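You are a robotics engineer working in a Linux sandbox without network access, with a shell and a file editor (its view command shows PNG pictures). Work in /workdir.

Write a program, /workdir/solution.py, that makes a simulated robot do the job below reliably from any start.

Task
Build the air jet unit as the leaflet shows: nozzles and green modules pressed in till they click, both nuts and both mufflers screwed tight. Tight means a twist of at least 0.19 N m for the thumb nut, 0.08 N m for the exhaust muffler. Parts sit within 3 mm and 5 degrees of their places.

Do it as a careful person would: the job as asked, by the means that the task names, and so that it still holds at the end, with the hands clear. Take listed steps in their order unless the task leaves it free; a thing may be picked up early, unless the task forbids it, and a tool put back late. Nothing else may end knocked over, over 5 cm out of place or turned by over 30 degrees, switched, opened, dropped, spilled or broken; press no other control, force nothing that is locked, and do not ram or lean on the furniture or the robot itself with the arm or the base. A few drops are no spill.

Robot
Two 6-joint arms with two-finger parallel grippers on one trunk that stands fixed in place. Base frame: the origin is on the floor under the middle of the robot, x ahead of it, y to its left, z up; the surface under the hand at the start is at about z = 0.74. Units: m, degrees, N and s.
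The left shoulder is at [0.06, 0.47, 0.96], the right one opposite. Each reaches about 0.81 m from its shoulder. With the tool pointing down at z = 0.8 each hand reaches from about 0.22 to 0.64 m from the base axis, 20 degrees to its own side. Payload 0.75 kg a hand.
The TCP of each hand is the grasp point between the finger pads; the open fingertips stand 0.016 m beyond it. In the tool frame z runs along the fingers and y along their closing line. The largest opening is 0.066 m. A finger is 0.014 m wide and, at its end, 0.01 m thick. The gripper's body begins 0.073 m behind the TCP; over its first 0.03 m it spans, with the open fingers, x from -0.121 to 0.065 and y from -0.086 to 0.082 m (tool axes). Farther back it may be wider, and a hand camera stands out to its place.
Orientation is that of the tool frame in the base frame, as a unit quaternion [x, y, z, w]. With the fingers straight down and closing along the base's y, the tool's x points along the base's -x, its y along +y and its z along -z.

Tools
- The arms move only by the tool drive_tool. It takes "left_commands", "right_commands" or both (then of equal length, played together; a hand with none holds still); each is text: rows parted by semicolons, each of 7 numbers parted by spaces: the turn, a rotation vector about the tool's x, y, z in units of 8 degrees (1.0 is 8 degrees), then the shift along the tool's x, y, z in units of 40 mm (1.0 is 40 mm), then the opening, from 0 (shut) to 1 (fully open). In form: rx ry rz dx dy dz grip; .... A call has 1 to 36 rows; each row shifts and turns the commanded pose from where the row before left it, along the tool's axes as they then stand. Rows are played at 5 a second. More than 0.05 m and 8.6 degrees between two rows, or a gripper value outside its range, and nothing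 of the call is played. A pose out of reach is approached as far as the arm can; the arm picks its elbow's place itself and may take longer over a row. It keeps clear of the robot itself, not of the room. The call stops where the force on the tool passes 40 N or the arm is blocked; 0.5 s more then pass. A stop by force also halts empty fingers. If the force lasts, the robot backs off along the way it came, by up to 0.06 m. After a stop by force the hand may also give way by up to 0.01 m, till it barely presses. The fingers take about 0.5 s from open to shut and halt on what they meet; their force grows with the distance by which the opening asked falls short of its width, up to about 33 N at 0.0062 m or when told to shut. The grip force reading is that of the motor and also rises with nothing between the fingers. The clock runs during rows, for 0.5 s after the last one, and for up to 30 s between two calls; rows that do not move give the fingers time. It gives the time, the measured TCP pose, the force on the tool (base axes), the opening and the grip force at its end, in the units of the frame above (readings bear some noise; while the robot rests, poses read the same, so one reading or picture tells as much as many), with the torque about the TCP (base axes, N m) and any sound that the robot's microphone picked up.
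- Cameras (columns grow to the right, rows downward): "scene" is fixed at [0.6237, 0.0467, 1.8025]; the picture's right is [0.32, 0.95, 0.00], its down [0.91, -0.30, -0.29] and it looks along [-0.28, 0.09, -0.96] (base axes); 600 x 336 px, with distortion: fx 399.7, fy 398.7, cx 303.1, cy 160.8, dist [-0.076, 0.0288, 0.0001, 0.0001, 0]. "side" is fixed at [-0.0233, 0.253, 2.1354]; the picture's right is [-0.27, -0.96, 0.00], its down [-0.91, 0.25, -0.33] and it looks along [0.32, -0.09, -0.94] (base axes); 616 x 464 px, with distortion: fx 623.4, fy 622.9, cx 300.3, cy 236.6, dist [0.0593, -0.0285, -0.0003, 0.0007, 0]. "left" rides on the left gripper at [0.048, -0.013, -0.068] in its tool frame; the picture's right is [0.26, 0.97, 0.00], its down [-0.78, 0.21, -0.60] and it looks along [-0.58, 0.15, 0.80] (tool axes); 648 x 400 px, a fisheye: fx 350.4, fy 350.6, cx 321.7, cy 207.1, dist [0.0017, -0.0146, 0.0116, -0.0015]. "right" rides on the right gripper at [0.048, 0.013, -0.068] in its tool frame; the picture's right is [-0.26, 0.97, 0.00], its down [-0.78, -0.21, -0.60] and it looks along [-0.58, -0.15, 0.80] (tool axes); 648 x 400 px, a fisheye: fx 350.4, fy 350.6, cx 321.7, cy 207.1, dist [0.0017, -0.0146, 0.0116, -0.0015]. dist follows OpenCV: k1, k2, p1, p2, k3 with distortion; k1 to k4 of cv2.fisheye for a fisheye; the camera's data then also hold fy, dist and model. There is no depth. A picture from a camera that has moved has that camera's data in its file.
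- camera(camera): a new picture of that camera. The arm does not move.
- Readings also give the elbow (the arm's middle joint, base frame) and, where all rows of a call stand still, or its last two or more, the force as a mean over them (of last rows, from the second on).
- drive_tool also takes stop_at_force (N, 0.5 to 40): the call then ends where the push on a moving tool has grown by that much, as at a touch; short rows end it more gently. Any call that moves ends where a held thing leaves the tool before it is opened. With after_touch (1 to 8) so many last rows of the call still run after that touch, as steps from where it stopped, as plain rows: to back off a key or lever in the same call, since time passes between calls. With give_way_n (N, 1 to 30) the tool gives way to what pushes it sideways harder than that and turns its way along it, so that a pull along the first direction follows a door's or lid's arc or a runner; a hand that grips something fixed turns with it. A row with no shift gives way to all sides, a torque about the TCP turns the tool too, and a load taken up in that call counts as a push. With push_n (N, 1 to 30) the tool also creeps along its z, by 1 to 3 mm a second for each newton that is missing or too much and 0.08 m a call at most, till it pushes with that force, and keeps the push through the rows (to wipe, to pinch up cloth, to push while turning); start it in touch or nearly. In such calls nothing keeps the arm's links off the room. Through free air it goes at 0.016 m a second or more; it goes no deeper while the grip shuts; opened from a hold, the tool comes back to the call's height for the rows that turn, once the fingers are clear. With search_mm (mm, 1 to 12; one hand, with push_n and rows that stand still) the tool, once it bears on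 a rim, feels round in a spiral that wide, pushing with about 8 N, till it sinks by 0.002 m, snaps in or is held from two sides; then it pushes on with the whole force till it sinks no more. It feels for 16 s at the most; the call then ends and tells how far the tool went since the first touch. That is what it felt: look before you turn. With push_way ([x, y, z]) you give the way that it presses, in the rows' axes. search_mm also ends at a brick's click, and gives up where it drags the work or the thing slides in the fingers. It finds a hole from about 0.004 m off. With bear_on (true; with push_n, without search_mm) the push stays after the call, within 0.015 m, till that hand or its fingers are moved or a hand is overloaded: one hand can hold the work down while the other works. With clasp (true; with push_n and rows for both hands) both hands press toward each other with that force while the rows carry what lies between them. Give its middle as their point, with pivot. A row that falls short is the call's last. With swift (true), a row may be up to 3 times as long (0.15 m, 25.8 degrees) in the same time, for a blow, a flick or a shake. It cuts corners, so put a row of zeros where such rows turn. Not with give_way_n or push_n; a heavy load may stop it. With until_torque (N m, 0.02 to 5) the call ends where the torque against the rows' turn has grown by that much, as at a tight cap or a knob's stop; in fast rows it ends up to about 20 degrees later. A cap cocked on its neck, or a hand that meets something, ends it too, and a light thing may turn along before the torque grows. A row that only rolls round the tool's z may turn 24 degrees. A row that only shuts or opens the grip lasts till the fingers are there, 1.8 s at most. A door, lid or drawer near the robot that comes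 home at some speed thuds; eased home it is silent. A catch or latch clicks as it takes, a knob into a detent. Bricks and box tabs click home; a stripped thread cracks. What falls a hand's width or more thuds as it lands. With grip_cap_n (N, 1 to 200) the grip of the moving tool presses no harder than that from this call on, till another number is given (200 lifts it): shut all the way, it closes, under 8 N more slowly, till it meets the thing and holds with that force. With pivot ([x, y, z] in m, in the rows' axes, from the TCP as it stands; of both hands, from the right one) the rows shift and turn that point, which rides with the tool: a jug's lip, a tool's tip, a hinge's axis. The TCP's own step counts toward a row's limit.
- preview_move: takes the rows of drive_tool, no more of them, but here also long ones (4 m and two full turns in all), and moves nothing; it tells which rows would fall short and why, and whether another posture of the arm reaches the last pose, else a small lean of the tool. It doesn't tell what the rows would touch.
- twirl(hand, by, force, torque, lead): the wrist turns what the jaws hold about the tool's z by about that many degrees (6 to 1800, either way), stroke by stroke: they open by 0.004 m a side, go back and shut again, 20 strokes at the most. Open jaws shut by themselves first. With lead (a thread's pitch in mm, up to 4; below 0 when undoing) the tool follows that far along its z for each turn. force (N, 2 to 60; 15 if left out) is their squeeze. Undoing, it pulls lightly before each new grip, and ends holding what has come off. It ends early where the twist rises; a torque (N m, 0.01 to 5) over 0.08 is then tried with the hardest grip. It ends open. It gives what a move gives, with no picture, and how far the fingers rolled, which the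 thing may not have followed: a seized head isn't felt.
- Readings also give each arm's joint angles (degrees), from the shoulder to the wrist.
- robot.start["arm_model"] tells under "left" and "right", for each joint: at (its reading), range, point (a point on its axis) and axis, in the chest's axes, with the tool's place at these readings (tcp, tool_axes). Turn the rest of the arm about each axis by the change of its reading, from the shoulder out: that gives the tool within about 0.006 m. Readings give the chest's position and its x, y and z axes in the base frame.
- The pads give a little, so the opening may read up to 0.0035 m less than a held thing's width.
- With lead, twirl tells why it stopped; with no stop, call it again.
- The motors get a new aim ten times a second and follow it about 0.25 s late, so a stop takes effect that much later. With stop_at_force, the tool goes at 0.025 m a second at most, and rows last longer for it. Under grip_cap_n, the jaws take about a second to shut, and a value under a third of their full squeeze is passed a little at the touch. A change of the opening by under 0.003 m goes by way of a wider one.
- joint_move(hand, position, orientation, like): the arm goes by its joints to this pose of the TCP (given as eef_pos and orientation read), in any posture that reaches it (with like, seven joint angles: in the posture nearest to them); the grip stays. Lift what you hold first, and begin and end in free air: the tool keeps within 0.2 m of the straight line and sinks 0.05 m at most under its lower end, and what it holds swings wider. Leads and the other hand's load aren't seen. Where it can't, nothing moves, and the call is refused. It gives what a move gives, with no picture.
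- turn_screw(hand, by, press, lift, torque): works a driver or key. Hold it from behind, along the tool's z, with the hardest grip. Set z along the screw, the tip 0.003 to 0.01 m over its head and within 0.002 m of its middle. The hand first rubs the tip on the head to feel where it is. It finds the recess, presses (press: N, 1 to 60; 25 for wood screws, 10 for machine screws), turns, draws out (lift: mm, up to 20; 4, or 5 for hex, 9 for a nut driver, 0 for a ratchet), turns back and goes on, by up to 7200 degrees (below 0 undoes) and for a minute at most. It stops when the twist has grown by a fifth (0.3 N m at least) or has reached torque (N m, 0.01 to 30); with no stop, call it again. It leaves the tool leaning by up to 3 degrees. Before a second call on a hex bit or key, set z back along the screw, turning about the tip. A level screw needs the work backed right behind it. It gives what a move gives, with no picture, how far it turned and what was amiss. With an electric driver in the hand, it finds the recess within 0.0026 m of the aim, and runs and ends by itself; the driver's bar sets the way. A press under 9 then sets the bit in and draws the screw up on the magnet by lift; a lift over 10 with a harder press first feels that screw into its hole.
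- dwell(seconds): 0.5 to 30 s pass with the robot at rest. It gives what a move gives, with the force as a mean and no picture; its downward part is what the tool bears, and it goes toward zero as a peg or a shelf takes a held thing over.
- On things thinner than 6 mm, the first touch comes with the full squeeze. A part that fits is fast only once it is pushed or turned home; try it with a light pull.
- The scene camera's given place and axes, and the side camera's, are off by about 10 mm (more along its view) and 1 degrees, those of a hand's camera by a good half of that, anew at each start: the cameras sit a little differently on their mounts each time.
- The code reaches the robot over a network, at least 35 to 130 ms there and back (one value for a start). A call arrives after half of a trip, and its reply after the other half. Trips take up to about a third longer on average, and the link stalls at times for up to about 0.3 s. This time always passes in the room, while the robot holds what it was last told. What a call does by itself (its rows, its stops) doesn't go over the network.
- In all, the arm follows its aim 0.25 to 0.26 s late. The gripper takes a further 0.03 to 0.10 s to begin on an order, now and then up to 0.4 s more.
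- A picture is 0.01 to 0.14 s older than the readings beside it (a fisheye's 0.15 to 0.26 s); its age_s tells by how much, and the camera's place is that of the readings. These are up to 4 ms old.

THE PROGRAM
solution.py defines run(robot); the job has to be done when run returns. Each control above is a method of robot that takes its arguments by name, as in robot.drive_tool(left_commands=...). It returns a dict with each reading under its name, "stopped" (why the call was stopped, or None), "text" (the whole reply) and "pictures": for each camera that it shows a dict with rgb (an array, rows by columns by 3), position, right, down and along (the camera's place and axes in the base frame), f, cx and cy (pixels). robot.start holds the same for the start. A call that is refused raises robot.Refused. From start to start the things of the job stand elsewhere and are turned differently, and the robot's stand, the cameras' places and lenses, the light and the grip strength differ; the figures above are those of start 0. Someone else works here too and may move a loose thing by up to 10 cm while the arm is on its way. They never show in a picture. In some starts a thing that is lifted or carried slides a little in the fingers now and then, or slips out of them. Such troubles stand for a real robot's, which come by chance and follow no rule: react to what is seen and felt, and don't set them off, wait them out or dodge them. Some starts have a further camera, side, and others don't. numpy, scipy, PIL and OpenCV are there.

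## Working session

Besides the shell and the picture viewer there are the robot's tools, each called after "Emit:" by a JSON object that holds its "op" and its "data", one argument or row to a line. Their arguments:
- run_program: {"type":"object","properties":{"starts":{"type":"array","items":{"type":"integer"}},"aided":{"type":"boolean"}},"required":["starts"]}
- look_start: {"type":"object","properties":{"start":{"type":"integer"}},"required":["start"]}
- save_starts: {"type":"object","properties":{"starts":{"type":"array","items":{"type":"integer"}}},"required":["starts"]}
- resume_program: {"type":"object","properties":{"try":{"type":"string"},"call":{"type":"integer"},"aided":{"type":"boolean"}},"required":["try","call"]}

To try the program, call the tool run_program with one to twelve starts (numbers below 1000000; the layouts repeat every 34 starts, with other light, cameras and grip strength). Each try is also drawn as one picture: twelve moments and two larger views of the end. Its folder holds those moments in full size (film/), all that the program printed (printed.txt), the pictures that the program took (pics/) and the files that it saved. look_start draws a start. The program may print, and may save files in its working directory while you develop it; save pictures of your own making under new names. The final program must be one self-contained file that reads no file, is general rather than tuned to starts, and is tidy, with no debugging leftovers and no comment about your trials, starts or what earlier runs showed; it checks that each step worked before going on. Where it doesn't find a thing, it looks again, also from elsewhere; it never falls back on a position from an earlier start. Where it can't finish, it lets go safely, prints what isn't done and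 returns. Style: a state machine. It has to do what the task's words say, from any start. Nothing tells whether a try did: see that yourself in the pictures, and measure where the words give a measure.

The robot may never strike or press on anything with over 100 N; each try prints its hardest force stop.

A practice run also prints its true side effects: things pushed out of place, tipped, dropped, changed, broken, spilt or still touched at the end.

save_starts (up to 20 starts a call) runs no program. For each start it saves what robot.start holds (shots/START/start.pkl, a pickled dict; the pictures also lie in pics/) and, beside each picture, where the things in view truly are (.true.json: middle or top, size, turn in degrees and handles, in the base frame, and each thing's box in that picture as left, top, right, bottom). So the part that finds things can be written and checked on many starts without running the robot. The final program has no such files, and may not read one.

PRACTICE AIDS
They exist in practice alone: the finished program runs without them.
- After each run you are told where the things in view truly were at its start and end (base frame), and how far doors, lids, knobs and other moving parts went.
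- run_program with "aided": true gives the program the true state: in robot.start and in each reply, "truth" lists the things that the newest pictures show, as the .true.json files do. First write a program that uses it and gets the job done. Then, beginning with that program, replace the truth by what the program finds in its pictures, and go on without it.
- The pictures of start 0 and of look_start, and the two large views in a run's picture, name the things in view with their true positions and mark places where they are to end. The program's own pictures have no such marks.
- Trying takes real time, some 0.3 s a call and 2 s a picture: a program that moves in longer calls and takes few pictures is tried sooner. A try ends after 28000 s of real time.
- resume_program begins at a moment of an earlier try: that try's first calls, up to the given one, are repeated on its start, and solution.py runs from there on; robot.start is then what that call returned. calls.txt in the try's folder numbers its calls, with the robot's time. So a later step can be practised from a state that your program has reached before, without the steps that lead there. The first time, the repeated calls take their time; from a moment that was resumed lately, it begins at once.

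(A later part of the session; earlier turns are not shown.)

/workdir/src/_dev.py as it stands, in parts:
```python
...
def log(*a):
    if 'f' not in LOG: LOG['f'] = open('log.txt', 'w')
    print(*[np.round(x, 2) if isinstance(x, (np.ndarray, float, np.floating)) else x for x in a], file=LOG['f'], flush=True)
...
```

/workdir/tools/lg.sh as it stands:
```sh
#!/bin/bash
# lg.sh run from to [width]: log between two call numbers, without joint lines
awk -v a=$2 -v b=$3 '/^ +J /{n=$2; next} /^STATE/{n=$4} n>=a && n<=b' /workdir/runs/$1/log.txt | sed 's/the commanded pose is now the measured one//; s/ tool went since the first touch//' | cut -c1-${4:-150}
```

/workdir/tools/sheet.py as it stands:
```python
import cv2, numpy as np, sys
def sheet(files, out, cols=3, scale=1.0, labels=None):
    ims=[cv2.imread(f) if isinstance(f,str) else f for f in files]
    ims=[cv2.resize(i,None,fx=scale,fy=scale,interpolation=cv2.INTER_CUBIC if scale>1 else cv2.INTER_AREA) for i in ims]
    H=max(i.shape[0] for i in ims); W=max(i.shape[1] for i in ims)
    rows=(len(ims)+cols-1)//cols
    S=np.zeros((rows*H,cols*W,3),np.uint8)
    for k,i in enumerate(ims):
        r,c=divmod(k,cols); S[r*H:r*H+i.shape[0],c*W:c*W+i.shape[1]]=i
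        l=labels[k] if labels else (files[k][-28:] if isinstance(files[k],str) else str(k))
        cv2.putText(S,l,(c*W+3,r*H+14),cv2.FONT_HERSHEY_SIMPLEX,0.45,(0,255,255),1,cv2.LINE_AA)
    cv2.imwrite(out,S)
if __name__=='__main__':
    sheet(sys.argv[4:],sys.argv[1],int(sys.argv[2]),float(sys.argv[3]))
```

```bash
cd /workdir; ls runs/022_start29/film; tools/lg.sh 022_start29 455 490 170; echo; cat runs/022_start46/printed.txt
```

```text
00_0s.png
01_32s.png
02_60s.png
03_99s.png
04_152s.png
05_218s.png
06_275s.png
07_380s.png
08_528s.png
09_703s.png
10_783s.png
11_901s.png
   settled 3 [-0.42 -0.7   0.28] [-0.09 -0.04  0.36]
   pic 100 call 457 left
   obs manifold 0.64 295 [-0.46  0.1  -0.03] [ 0.02  0.11 -0.14]
   load nut 0.94 68 [-0.17  0.01  0.76] [-0.22  0.28 -0.1 ] 
   aligned [-0.45 -0.78 -0.07 -0.1  -0.21  0.22]
STATE sink call 457 t 771.2 fit nut
   lower 10.07 11.1 [ 0.4 -0.6  2.9]
   lower 5.57 10.97 [-3.1  1.5 11.3]
   STOP left [-1.3  0.   3.5] the left: [-0.0037, 0.001, -0.0062] | stopped in row 3 (left hand): it sank and bears again, or is held from two sides; 
   pressed 7 5.11
   lower 2.8 4.89 [-1.8  1.3  6.8]
   pic 101 call 463 left
   obs manifold 0.62 288 [-0.46 -0.22  0.23] [0.   0.08 0.01]
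   load nut 0.88 67 [-0.43  0.05  0.59] [ 0.06  1.14 -0.18] 
   sunk [ 0.07 -0.06  5.07 -0.18 -1.37  0.23]
STATE start_thread call 463 t 784.3 fit nut
STATE release call 464 t 788.1 fit nut
STATE review call 466 t 791.1 fit nut
   pic 102 call 467 left
   obs manifold 0.85 853 [ 1.    0.08 -0.28] [ 0.04 -0.08  0.1 ]
   part nut 0.94 90 [-0.38 -0.51 -0.64] [0.58 0.47 0.39]
STATE choose call 467 t 791.1 fit nut
   pick 2.83 left tilt 42.0 across 26 [635.62  70.06 761.57]
STATE approach call 467 t 791.1 fit nut
   pic 103 call 470 left
   obs nut 0.88 92 [-1.13 -0.58 -0.1 ] [-0.    0.03  1.22]
STATE grip call 470 t 800.8 fit nut
   settled 1 [-0.45  0.18 -1.27] [ 0.1  -0.02 -0.26]
   shut 0.1 25.8 [-3.2  2.9  2.5]
SETBACK call 473 grip the fingers did not get the nut
STATE recover call 473 t 805.1 fit nut
STATE retrieve call 475 t 809.3 fit nut
   pic 104 call 478 left
   pic 105 call 481 left
   fallen 0.0 0.0 0 0.0 0 0.0 [638.68  66.08 740.  ] 0.0
   fallen 6.06 0.98 41 0.98 40 0.98 [721.97  90.77 737.25] 2.83
   fallen 5.02 0.91 39 0.87 39 0.9 [727.51  90.77 744.04] 51.29
   fallen 4.85 0.89 39 0.79 34 0.88 [727.21  88.98 743.64] 49.94
   fallen 3.91 0.81 35 0.84 37 0.85 [726.45  90.65 755.37] 178.38
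   fallen 3.71 0.81 38 0.78 35 0.84 [710.15  93.41 746.87] 77.36
   fallen 3.64 0.79 37 0.77 33 0.77 [730.14  90.89 752.06] 99.42
   fallen 3.55 0.78 36 0.82 36 0.82 [728.93  88.31 752.57] 101.07
   fallen 3.43 0.75 39 0.77 36 0.72 [710.63  93.42 757.83] 129.3
   fallen 3.21 0.82 23 0.63 24 0.63 [712.6   88.   743.99] 35.61
   fallen 3.14 0.83 24 0.77 30 0.78 [708.79  94.02 747.81] 65.57
   pic 106 call 484 left
   pic 107 call 487 left
   fallen 6.57 1.0 44 0.64 7 1.0 [720.51  91.61 737.38] 2.56
   fallen 4.92 0.9 37 0.58 7 0.89 [725.34  88.55 744.17] 49.52
   fallen 3.88 0.8 37 0.45 5 0.82 [727.66  89.99 742.25] 49.38
   fallen 3.83 0.8 36 1.0 14 0.82 [723.61  90.33 756.9 ] 178.93
   fallen 3.3 0.77 34 0.58 7 0.69 [729.86  88.98 750.34] 92.09
   fallen 3.28 0.76 34 0.69 9 0.79 [710.25  96.52 747.3 ] 80.27
   fallen 3.1 0.74 32 0.67 6 0.72 [720.99  98.92 757.61] 137.6
   fallen 3.06 0.76 29 0.55 6 0.81 [728.75  87.63 751.24] 98.46
   fallen 3.05 0.74 34 0.67 10 0.67 [712.51  96.75 758.19] 133.56
   fallen 3.05 0.81 25 0.67 8 0.73 [709.61  96.17 747.02] 66.28
found fallen nut [723.47  90.28 756.05] 180.0
STATE choose call 487 t 831.7 fit nut
   pick inf left tilt 0.0 across 26 [723.47  90.28 735.05]
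STATE make_room call 487 t 831.7 fit nut
SETBACK call 487 make_room no hand can take a nut
STATE recover call 487 t 831.7 fit nut
STATE choose call 488 t 842.8 fit nut
   pick inf left tilt 0.0 across 26 [723.47  90.28 735.05]
STATE make_room call 488 t 842.8 fit nut
SETBACK call 488 make_room no hand can take a nut
STATE recover call 488 t 842.8 fit nut
STATE choose call 489 t 850.5 fit nut
   pick inf left tilt 0.0 across 26 [723.47  90.28 735.05]
STATE make_room call 489 t 850.5 fit nut
SETBACK call 489 make_room no hand can take a nut
STATE recover call 489 t 850.5 fit nut
STATE choose call 490 t 858.1 fit nut
   pick inf left tilt 0.0 across 26 [723.47  90.28 735.05]
STATE make_room call 490 t 858.1 fit nut
SETBACK call 490 make_room no hand can take a nut
STATE recover call 490 t 858.1 fit nut

SETBACK call 56 calibrate the pictures of the manifold and the tray disagree
SETBACK call 109 calibrate the pictures of the manifold and the tray disagree
SETBACK call 485 make_room no hand can take a bar
SETBACK call 486 make_room no hand can take a bar
SETBACK call 487 make_room no hand can take a bar
SETBACK call 488 make_room no hand can take a bar
SETBACK call 489 make_room no hand can take a bar
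SETBACK call 490 make_room no hand can take a bar
SETBACK call 491 make_room no hand can take a bar
SETBACK call 492 make_room no hand can take a bar
Stopped, since no hand can take a bar. Not done: fit bar, fit nut, fit nut, run down nut, tighten nut, tighten nut, tighten nut, fit module, fit module, fit module, fit module, fit muffler, fit muffler, tighten muffler, tighten muffler.
END calls 495 t 994.8 pics 114 left 15
```

View /workdir/runs/022_start29/film.png

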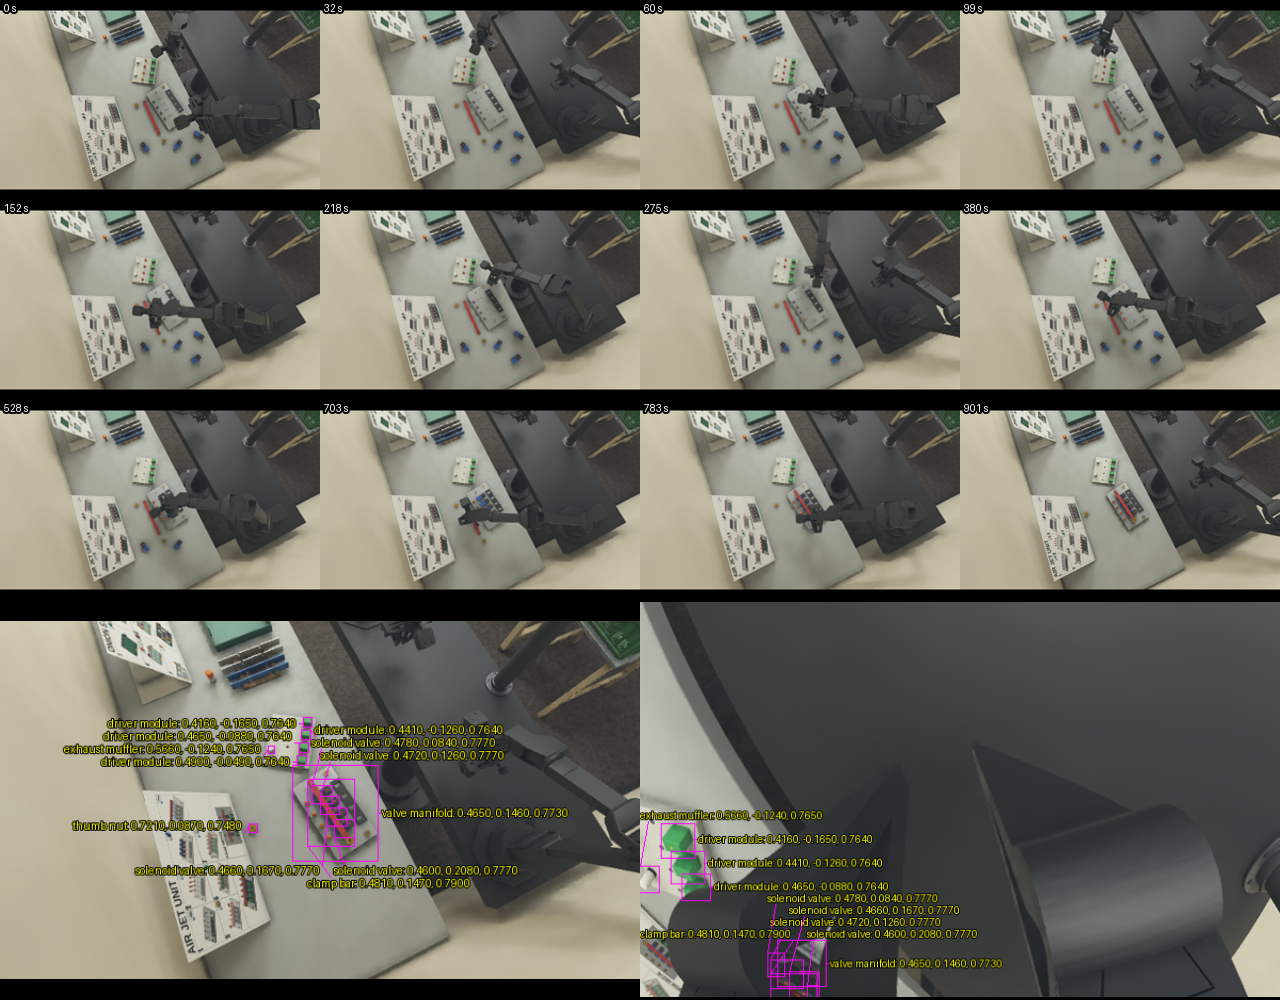

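```bash
cd /workdir; for d in runs/01[2-9]_* runs/02[0-2]_*; do [ -f $d/log.txt ] || continue; python3 - $d <<'E'
import sys,re
d=sys.argv[1]; L=open(d+'/log.txt').read().split('\n')
last=None
for i,l in enumerate(L):
    if l.startswith('   pick'): last=l
    if 'SETBACK' in l and ('not where it was' in l or 'did not get' in l):
        nxt=[x for x in L[i:i+400] if x.startswith('found')]
        print(d[5:],l[8:70],'|',re.sub(r'\s+',' ',last or '')[-48:],'|',nxt[0][:60] if nxt else None)
E
done
```

```text
014_start5 call 188 align the manifold is not where it was | 0.01 left tilt 0.0 across 14 [299.08 0.89 770. ] | found manifold [368.11 183.93] -89.37
014_start5 call 303 sink the manifold is not where it was | 46 left tilt 0.0 across 24 [549.58 313.56 764. ] | found manifold [368.87 182.82] -89.18
014_start5 call 316 sink the manifold is not where it was | 46 left tilt 0.0 across 24 [549.58 313.56 764. ] | found manifold [369.06 183.1 ] -89.19
014_start5 call 329 sink the manifold is not where it was | 46 left tilt 0.0 across 24 [549.58 313.56 764. ] | found manifold [369.23 182.81] -89.2
014_start5 call 351 sink the manifold is not where it was | 46 left tilt 0.0 across 24 [549.58 313.56 764. ] | found manifold [369.25 183.04] -89.25
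014_start5 call 370 sink the manifold is not where it was | 46 left tilt 0.0 across 24 [549.58 313.56 764. ] | found manifold [369.29 182.72] -89.24
014_start5 call 389 sink the manifold is not where it was | 46 left tilt 0.0 across 24 [549.58 313.56 764. ] | found manifold [369.   182.61] -89.3
014_start5 call 405 sink the manifold is not where it was | 46 left tilt 0.0 across 24 [549.58 313.56 764. ] | found manifold [369.26 182.49] -89.29
014_start5 call 437 align the manifold is not where it was | .49 left tilt 0.0 across 24 [583.8 430.57 764. ] | found manifold [369.1  182.61] -89.4
014_start5 call 450 align the manifold is not where it was | .49 left tilt 0.0 across 24 [583.8 430.57 764. ] | found manifold [369.16 182.52] -89.43
014_start5 call 460 align the manifold is not where it was | .49 left tilt 0.0 across 24 [583.8 430.57 764. ] | found manifold [369.1 182.6] -89.43
014_start5 call 471 sink the manifold is not where it was | .49 left tilt 0.0 across 24 [583.8 430.57 764. ] | found manifold [369.07 182.59] -89.39
014_start5 call 486 sink the manifold is not where it was | .49 left tilt 0.0 across 24 [583.8 430.57 764. ] | found manifold [369.15 182.38] -89.44
014_start5 call 514 sink the manifold is not where it was | .49 left tilt 0.0 across 24 [583.8 430.57 764. ] | found manifold [369.16 182.73] -89.43
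014_start5 call 595 align the manifold is not where it was | 0.1 left tilt 0.0 across 26 [556.1 382.42 761. ] | found manifold [369.81 182.48] -89.53
014_start5 call 605 align the manifold is not where it was | 0.1 left tilt 0.0 across 26 [556.1 382.42 761. ] | found manifold [369.52 182.53] -89.47
014_start5 call 614 align the manifold is not where it was | 0.1 left tilt 0.0 across 26 [556.1 382.42 761. ] | found manifold [369.41 182.58] -89.44
014_start5 call 622 align the manifold is not where it was | 0.1 left tilt 0.0 across 26 [556.1 382.42 761. ] | found manifold [369.36 182.78] -89.4
014_start5 call 861 screw the manifold is not where it was | .1 left tilt 0.0 across 26 [541.63 197.55 761. ] | found manifold [369.74 182.45] -89.33
015_start4 call 353 align the manifold is not where it was | .1 left tilt 0.0 across 26 [481.75 274.18 761. ] | found manifold [295.29 195.3 ] -64.67
015_start4 call 369 align the manifold is not where it was | .0 left tilt 0.0 across 26 [502.01 104.08 761. ] | found manifold [295.29 195.3 ] -64.67
015_start4 call 374 align the manifold is not where it was | .0 left tilt 0.0 across 26 [502.01 104.08 761. ] | found manifold [313.55 157.32] -64.58
015_start8 call 331 align the manifold is not where it was | .21 left tilt 0.0 across 26 [344.78 85.81 783. ] | None
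019_start33 call 158 approach the nut is not where it was | .1 left tilt 0.0 across 26 [314.99 101.65 761. ] | None
019_start33 call 228 approach the nut is not where it was | .0 left tilt 0.0 across 26 [315.37 101.43 761. ] | None
020_start32 call 139 approach the valve is not where it was | .47 left tilt 0.0 across 24 [545.5 496.85 764. ] | found valve [591.77 549.02] 113.42
020_start32 call 209 rake the bar is not where it was | inf left tilt 0.0 across 18 [640.4 107.35 760. ] | found bar [641.02 107.67] 90.14
021_start24 call 318 approach the nut is not where it was | 0.1 left tilt 0.0 across 26 [472.25 70.43 761. ] | found nut [423.82 -11.15] -0.05
021_start27 call 194 approach the nut is not where it was | 9 left tilt 18.0 across 26 [368.39 -1.33 762.38] | found nut [343.44  83.37] 0.09
022_start29 call 473 grip the fingers did not get the nut | 3 left tilt 42.0 across 26 [635.62 70.06 761.57] | found fallen nut [723.47  90.28 756.05] 180.0
022_start49 call 402 approach the bar is not where it was | .11 left tilt 0.0 across 18 [524.8 464.96 760. ] | found bar [597.52 473.48] 5.33
022_start58 call 407 approach the nut is not where it was | 0.1 left tilt 0.0 across 26 [474.1 265.58 761. ] | found nut [426.89 332.47] -3.37
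022_start66 call 646 approach the nut is not where it was | right tilt 0.0 across 26 [ 606.81 -263.19 761. ] | found nut [ 574.03 -196.22] -0.27
```

```bash
cd /workdir; tools/lg.sh 022_start46 0 165 130 | grep -v "pic " | head -120
```

```text
STATE survey call 2 t 1.6 fit nozzle
   sighted manifold 0.69 0.41 0.15 270.0
   sighted manifold 0.59 0.3 0.15 90.0
   sighted manifold 0.66 0.3 0.14 100.0
   sighted manifold 0.65 0.41 0.11 280.0
   sighted manifold 0.37 0.41 0.42 15.0
   obs manifold 0.89 278 [-1.28 10.52  5.54] [-1.53  1.42  7.29]
   obs manifold 0.76 133 [-2.4  18.23 25.59] [ 0.17 -0.54 -2.56]
   obs manifold 0.77 245 [-4.44  4.2   7.24] [-1.61  1.79 -2.74]
   obs manifold 0.89 278 [-1.28 10.52  5.54] [-1.53  1.42  7.29]
found manifold [404.33 154.77] -86.48
   sighted tray 0.54 0.38 -0.11 10.0
   sighted tray 0.76 0.4 -0.11 5.0
   sighted tray 0.58 0.29 -0.12 190.0
   sighted tray 0.41 0.41 -0.2 5.0
   obs tray 0.95 371 [22.38  0.79  2.19] [-2.89 -2.79 -2.03]
   obs tray 0.95 369 [3.2  0.93 2.24] [-3.07 -2.61  2.96]
   obs tray 0.64 221 [-2.29  1.89 -2.15] [-2.65 -2.36 -1.9 ]
   obs tray 0.66 258 [-6.41 47.51  4.59] [-2.74 -2.55  2.98]
   obs tray 0.95 369 [3.2  0.93 2.24] [-3.07 -2.61  2.96]
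found tray [ 394.55 -102.71] 3.83
STATE calibrate call 16 t 30.9 fit nozzle
mount left 0.94 [-0.36  2.17  6.33  0.68  0.17  0.26]
mount right 0.97 [ 4.05 -3.62 -0.63 -0.04 -0.42  0.29]
   obs manifold 0.83 272 [ 3.91 -0.12  3.07] [-0.82  7.24 -0.58]
   obs manifold 0.06 24 [-0.2  -3.96  0.82] [-0.12 -0.5  -0.2 ]
   obs manifold 0.21 117 [-1.18  0.46  0.3 ] [ 0.33  0.13 -0.18]
   obs manifold 0.01 5 [ 0.25  1.39 -0.67] [ 0.3  -0.09  0.05]
   obs manifold 0.18 185 [-9.17 -0.91  0.48] [-0.85 -0.03 -0.33]
   obs tray 0.54 143 [ 18.95 -12.22  -2.32] [-1.09 -0.94  7.52]
   obs tray 0.98 308 [-2.83  4.85 -0.78] [-0.18 -0.16 -0.46]
   obs tray 0.98 375 [ 1.98  1.11 -0.13] [-0.07 -0.36 -0.06]
   obs tray 0.98 377 [-2.93  1.44 -0.29] [ 0.32  0.06 -0.02]
   obs tray 0.98 314 [-2.02  0.23 -0.79] [0.23 0.34 0.06]
   obs tray 0.99 431 [ 3.2   0.04 -0.23] [ 0.05 -0.37 -0.09]
   obs manifold 0.85 334 [-17.52   0.14  -0.44] [-0.01  0.   -3.62]
offsets [-4.29  0.91  0.8   7.95 -6.18  2.42] [-3.81 -0.46  0.47  4.5  -0.54 -3.46] [437.95 146.98] [ 397.96 -106.77]
   obs manifold 0.83 275 [-2.31 -3.72  5.46] [0.91 1.67 0.17]
   obs manifold 0.04 18 [1.63 0.66 0.99] [ 0.   -0.02  0.09]
   obs manifold 0.28 117 [-0.95 -1.18 -2.77] [-0.19 -0.32 -0.35]
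   obs manifold 0.12 39 [-6.12 -3.21 -3.93] [-0.67  1.57 -0.42]
   obs manifold 0.14 188 [-5.75 -1.77 -4.39] [-0.11 -0.41 -0.56]
   obs tray 0.38 122 [  9.47 -18.69  -3.76] [-0.35 -0.34  1.66]
   obs tray 0.99 302 [-1.38 -0.73  0.3 ] [-0.22  0.37  0.07]
   obs tray 0.98 369 [ 1.78 -1.09 -0.22] [-0.02 -0.39 -0.05]
   obs tray 0.97 368 [-1.53  2.39 -0.23] [ 0.37  0.04 -0.03]
   obs tray 0.98 305 [-1.69 -0.19 -1.04] [0.11 0.21 0.04]
   obs tray 1.0 430 [ 3.39 -0.08 -0.1 ] [ 0.05 -0.37 -0.09]
   obs manifold 0.85 328 [-11.    10.71  -0.19] [-0.01 -0.03  0.12]
offsets [-3.81  1.31  1.71  8.62 -9.21  3.26] [-4.78 -0.58  0.7   4.51 -0.64 -3.66] [447.48 140.52] [ 403.42 -113.07]
SETBACK call 56 calibrate the pictures of the manifold and the tray disagree
STATE recover call 56 t 109.1 fit nozzle
STATE survey call 57 t 118.0 fit nozzle
   sighted manifold 0.69 0.41 0.15 270.0
   sighted manifold 0.6 0.3 0.15 90.0
   sighted manifold 0.8 0.45 0.14 270.0
   sighted manifold 0.72 0.35 0.16 90.0
   sighted manifold 0.39 0.6 0.18 25.0
   obs manifold 0.11 90 [ 9.08  8.11 -0.38] [-0.02 -0.12 -1.77]
   obs manifold 0.59 249 [-1.18  5.93 -1.42] [ 0.42 -0.3  -1.49]
   obs manifold 0.17 125 [ 1.05 -2.37 -1.33] [-0.08 -0.16 -1.65]
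   obs manifold 0.59 249 [-1.18  5.93 -1.42] [ 0.42 -0.3  -1.49]
found manifold [453.15 145.29] -91.63
   sighted tray 0.53 0.38 -0.11 10.0
   sighted tray 0.85 0.4 -0.12 5.0
   sighted tray 0.63 0.29 -0.12 185.0
   sighted tray 0.49 0.41 -0.21 5.0
   obs tray 0.96 357 [26.36 -6.02  0.05] [-0.08  0.04 -5.21]
   obs tray 0.96 356 [3.22 2.14 0.02] [-0.07  0.07 -0.21]
   obs tray 0.74 209 [0.06 1.09 0.13] [-0.05  0.03 -0.18]
   obs tray 0.61 166 [-1.13  2.46  0.22] [-0.01  0.05 -0.25]
   obs tray 0.96 357 [26.36 -6.02  0.05] [-0.08  0.04 -5.21]
found tray [ 398.92 -112.1 ] 5.17
STATE calibrate call 69 t 144.2 fit nozzle
mount left 0.93 [-0.38  2.16  6.47  0.68  0.18  0.26]
mount right 0.97 [ 4.05 -3.64 -0.51 -0.05 -0.43  0.29]
   obs manifold 0.74 254 [ 1.84  1.99 -6.64] [ 0.4   4.8  -0.24]
   obs manifold 0.03 10 [0.65 1.29 0.51] [0.14 0.18 0.07]
   obs manifold 0.24 67 [-0.62  7.45 -2.42] [ 0.02  0.02 -0.04]
   obs manifold 0.04 13 [-2.28 -1.81 -0.71] [-0.46  0.47 -0.17]
   obs manifold 0.14 130 [ -5.77   3.88 -10.62] [-0.45 -0.34 -0.25]
   obs tray 0.31 122 [ 29.96 -22.81   4.97] [-1.3  -0.31  4.19]
   obs tray 0.99 298 [ 0.16 -0.3  -0.15] [-0.15  0.26  0.04]
   obs tray 0.93 339 [ 1.71 -1.05  0.05] [-0.1  -0.31 -0.06]
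   obs tray 0.95 368 [-0.98  2.47 -0.24] [ 0.37  0.09 -0.02]
   obs tray 0.95 324 [-2.08 -0.38 -0.94] [0.1  0.24 0.09]
   obs tray 0.99 420 [3.01 0.07 0.36] [ 0.06 -0.34 -0.08]
   obs manifold 0.89 335 [-34.39   1.78   0.51] [ 0.04 -0.01 -0.88]
offsets [ -6.44   0.14   2.3   10.89 -12.12   3.25] [-6.2  -0.63  0.84  4.5  -0.7  -3.55] [462.87 130.05] [ 411.89 -121.61]
   obs manifold 0.71 243 [-0.31 -1.28  1.95] [0.29 0.54 0.04]
   obs manifold 0.05 19 [-2.24  1.3  -1.21] [ 0.21  0.42 -0.1 ]
   obs manifold 0.2 61 [-2.27  5.3  -7.54] [-0.06 -0.5  -0.26]
   obs manifold 0.04 10 [-0.18  0.04 -0.44] [0.06 0.07 0.  ]
   obs manifold 0.19 106 [-4.16  4.88 -9.71] [-0.46 -0.17 -0.24]
   obs tray 0.31 124 [ -3.9  -26.84   4.41] [-0.94 -0.27  3.52]
   obs tray 0.98 310 [-1.28 -0.78 -0.04] [-0.23  0.26  0.03]
   obs tray 0.93 347 [ 1.74 -1.22 -0.04] [-0.03 -0.33 -0.05]
   obs tray 0.94 383 [-1.06  2.45 -0.32] [ 0.39  0.09 -0.02]
   obs tray 0.96 319 [-1.98 -0.2  -0.81] [0.11 0.23 0.1 ]
   obs tray 0.99 419 [ 2.94 -0.09  0.29] [ 0.06 -0.34 -0.07]
   obs manifold 0.85 323 [-5.07  5.15  0.49] [ 0.03 -0.04 -0.  ]
offsets [ -6.28   0.25   2.6   11.08 -13.03   3.75] [-6.55 -0.6   0.79  4.53 -0.67 -3.47] [466.36 128.21] [ 414.03 -123.92]
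SETBACK call 109 calibrate the pictures of the manifold and the tray disagree
STATE recover call 109 t 227.8 fit nozzle
STATE survey call 110 t 236.3 fit nozzle
   sighted manifold 0.69 0.41 0.15 270.0
   sighted manifold 0.6 0.3 0.15 90.0
   sighted manifold 0.76 0.47 0.12 265.0
   sighted manifold 0.7 0.36 0.14 85.0
   sighted manifold 0.59 0.28 -0.02 265.0
   obs manifold 0.09 31 [ 3.01 -8.3   0.03] [-0.15 -0.13 -5.72]
   obs manifold 0.44 181 [-1.22  5.25  6.16] [-1.05 -0.86 -0.11]
   obs manifold 0.2 139 [ 1.03 -3.36 -1.17] [-0.01 -0.04 -0.01]
   obs manifold 0.1 33 [ 8.41 -1.76  0.37] [-0.14 -0.23  5.02]
   sighted manifold 0.82 0.47 0.12 265.0
   sighted manifold 0.67 0.36 0.13 85.0
   sighted manifold 0.39 0.6 0.29 240.0
   obs manifold 0.06 87 [ 19.09 -14.18   1.42] [-0.55 -0.39 -5.58]
   obs manifold 0.28 142 [-6.19  7.63  4.9 ] [-0.51 -0.55 -0.18]
   sighted manifold 0.69 0.41 0.15 270.0
```

```bash
cd /workdir; grep -n "offsets\|^found\|SETBACK\|mount" runs/022_start46/log.txt | head -40; python3 tools/sheet.py /tmp/a.png 3 0.65 runs/022_start46/o001_p.jpg runs/022_start46/o003_p.jpg runs/022_start46/o004_p.jpg runs/022_start46/o005_p.jpg runs/022_start46/o006_p.jpg runs/022_start46/o007_p.jpg; grep -h "^offsets" runs/022_*/log.txt | awk 'NR%2==0' | cut -c1-120
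```

```text
21:found manifold [404.33 154.77] -86.48
36:found tray [ 394.55 -102.71] 3.83
58:mount left 0.94 [-0.36  2.17  6.33  0.68  0.17  0.26]
79:mount right 0.97 [ 4.05 -3.62 -0.63 -0.04 -0.42  0.29]
92:offsets [-4.29  0.91  0.8   7.95 -6.18  2.42] [-3.81 -0.46  0.47  4.5  -0.54 -3.46] [437.95 146.98] [ 397.96 -106.77]
105:offsets [-3.81  1.31  1.71  8.62 -9.21  3.26] [-4.78 -0.58  0.7   4.51 -0.64 -3.66] [447.48 140.52] [ 403.42 -113.07]
106:SETBACK call 56 calibrate the pictures of the manifold and the tray disagree
125:found manifold [453.15 145.29] -91.63
140:found tray [ 398.92 -112.1 ] 5.17
162:mount left 0.93 [-0.38  2.16  6.47  0.68  0.18  0.26]
183:mount right 0.97 [ 4.05 -3.64 -0.51 -0.05 -0.43  0.29]
196:offsets [ -6.44   0.14   2.3   10.89 -12.12   3.25] [-6.2  -0.63  0.84  4.5  -0.7  -3.55] [462.87 130.05] [ 411.89 -121.61]
209:offsets [ -6.28   0.25   2.6   11.08 -13.03   3.75] [-6.55 -0.6   0.79  4.53 -0.67 -3.47] [466.36 128.21] [ 414.03 -123.92]
210:SETBACK call 109 calibrate the pictures of the manifold and the tray disagree
281:found manifold [475.82 130.11] -94.13
297:found tray [ 412.5 -124.1] 2.98
319:mount left 0.91 [-0.35  2.19  6.2   0.67  0.17  0.26]
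340:mount right 0.95 [ 4.05 -3.61 -0.54 -0.03 -0.42  0.29]
353:offsets [-1.58 -2.22  2.94  2.65 -1.51  6.67] [-1.17 -0.93  1.33  4.58 -0.96 -2.94] [475.61 130.24] [378.92 -93.72]
366:offsets [-0.73 -0.19  0.42  2.34 -0.02  6.07] [-1.25 -0.74  1.07  4.51 -0.81 -3.21] [410.14 162.56] [379.79 -93.08]
385:found valve [607.44 313.27] -0.97
400:found valve [464.02 387.95] 16.05
415:found valve [362.7  386.77] -86.72
431:found valve [566.81 122.48] 176.14
442:found bar [615.92  50.26] 87.59
453:found nut [617.95 210.05] 1.36
465:found nut [ 497.36 -224.66] 1.26
1051:found bar [679.61  22.88] 90.85
1055:SETBACK call 485 make_room no hand can take a bar
1061:SETBACK call 486 make_room no hand can take a bar
1067:SETBACK call 487 make_room no hand can take a bar
1073:SETBACK call 488 make_room no hand can take a bar
1079:SETBACK call 489 make_room no hand can take a bar
1085:SETBACK call 490 make_room no hand can take a bar
1091:SETBACK call 491 make_room no hand can take a bar
1097:SETBACK call 492 make_room no hand can take a bar
offsets [-0.27  0.38 -0.35  2.34  1.93  0.63] [ 1.07 -0.14  0.04 -0.62 -1.14  1.16] [457.25 149.25] [ 496.73 -131.22]
offsets [-0.01  0.16 -0.05  2.65  0.44  0.69] [ 2.31  0.73 -0.9  -3.43 -3.28  1.2 ] [471.58 143.69] [417.29 -48.66]
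offsets [-3.81  1.31  1.71  8.62 -9.21  3.26] [-4.78 -0.58  0.7   4.51 -0.64 -3.66] [447.48 140.52] [ 403.42 -113.07]
offsets [ -6.28   0.25   2.6   11.08 -13.03   3.75] [-6.55 -0.6   0.79  4.53 -0.67 -3.47] [466.36 128.21] [ 414.03 -123.
offsets [-0.73 -0.19  0.42  2.34 -0.02  6.07] [-1.25 -0.74  1.07  4.51 -0.81 -3.21] [410.14 162.56] [379.79 -93.08]
offsets [ 0.55 -0.37  0.14 -0.5  -0.86 -4.08] [-0.    0.48 -0.99  0.59 -1.14 -0.72] [467.68 153.39] [ 444.7  -126.72]
offsets [-0.61  0.59 -0.37  2.69  2.22 -0.89] [ 1.59 -0.14  0.08 -2.2  -1.04  3.84] [337.96 166.78] [ 360.93 -140.24]
offsets [ 0.65 -1.    1.09 -1.68 -0.08 -2.04] [ 0.55  0.09 -0.45 -0.19 -0.48 -1.8 ] [402.31 151.9 ] [460.48 -93.79]
offsets [-1.31 -0.06  0.44  3.6  -1.28 -3.02] [-0.68 -0.06 -0.51  2.57 -0.51  0.88] [349.9  145.42] [ 393.52 -112.14]
offsets [ 0.19 -0.64  0.86 -1.54 -1.11 -3.04] [ 0.88  0.48 -0.39 -2.69  0.51  0.65] [394.64 194.88] [394.5  -67.08]
offsets [-0.32 -0.16 -0.11  0.56 -2.8  -1.84] [-1.65 -0.04 -0.45  3.14 -0.33 -1.51] [385.28 140.01] [ 443.46 -158.41]
offsets [-0.93  0.23 -0.09  2.39 -0.95 -3.8 ] [-0.08  0.28 -0.54 -0.47  0.46  2.81] [317.21 167.79] [ 414.67 -148.57]
offsets [ 0.98  0.12  0.03 -2.15 -0.01  3.34] [ 0.45  0.5  -1.08 -1.31  0.35  0.09] [515.98 174.65] [490.44 -23.54]
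offsets [ 1.84 -0.13  0.27 -3.07 -0.77 -0.18] [-1.21 -0.06 -0.6   3.88 -2.02 -2.49] [461.29 188.99] [444.73 -85.35]
```

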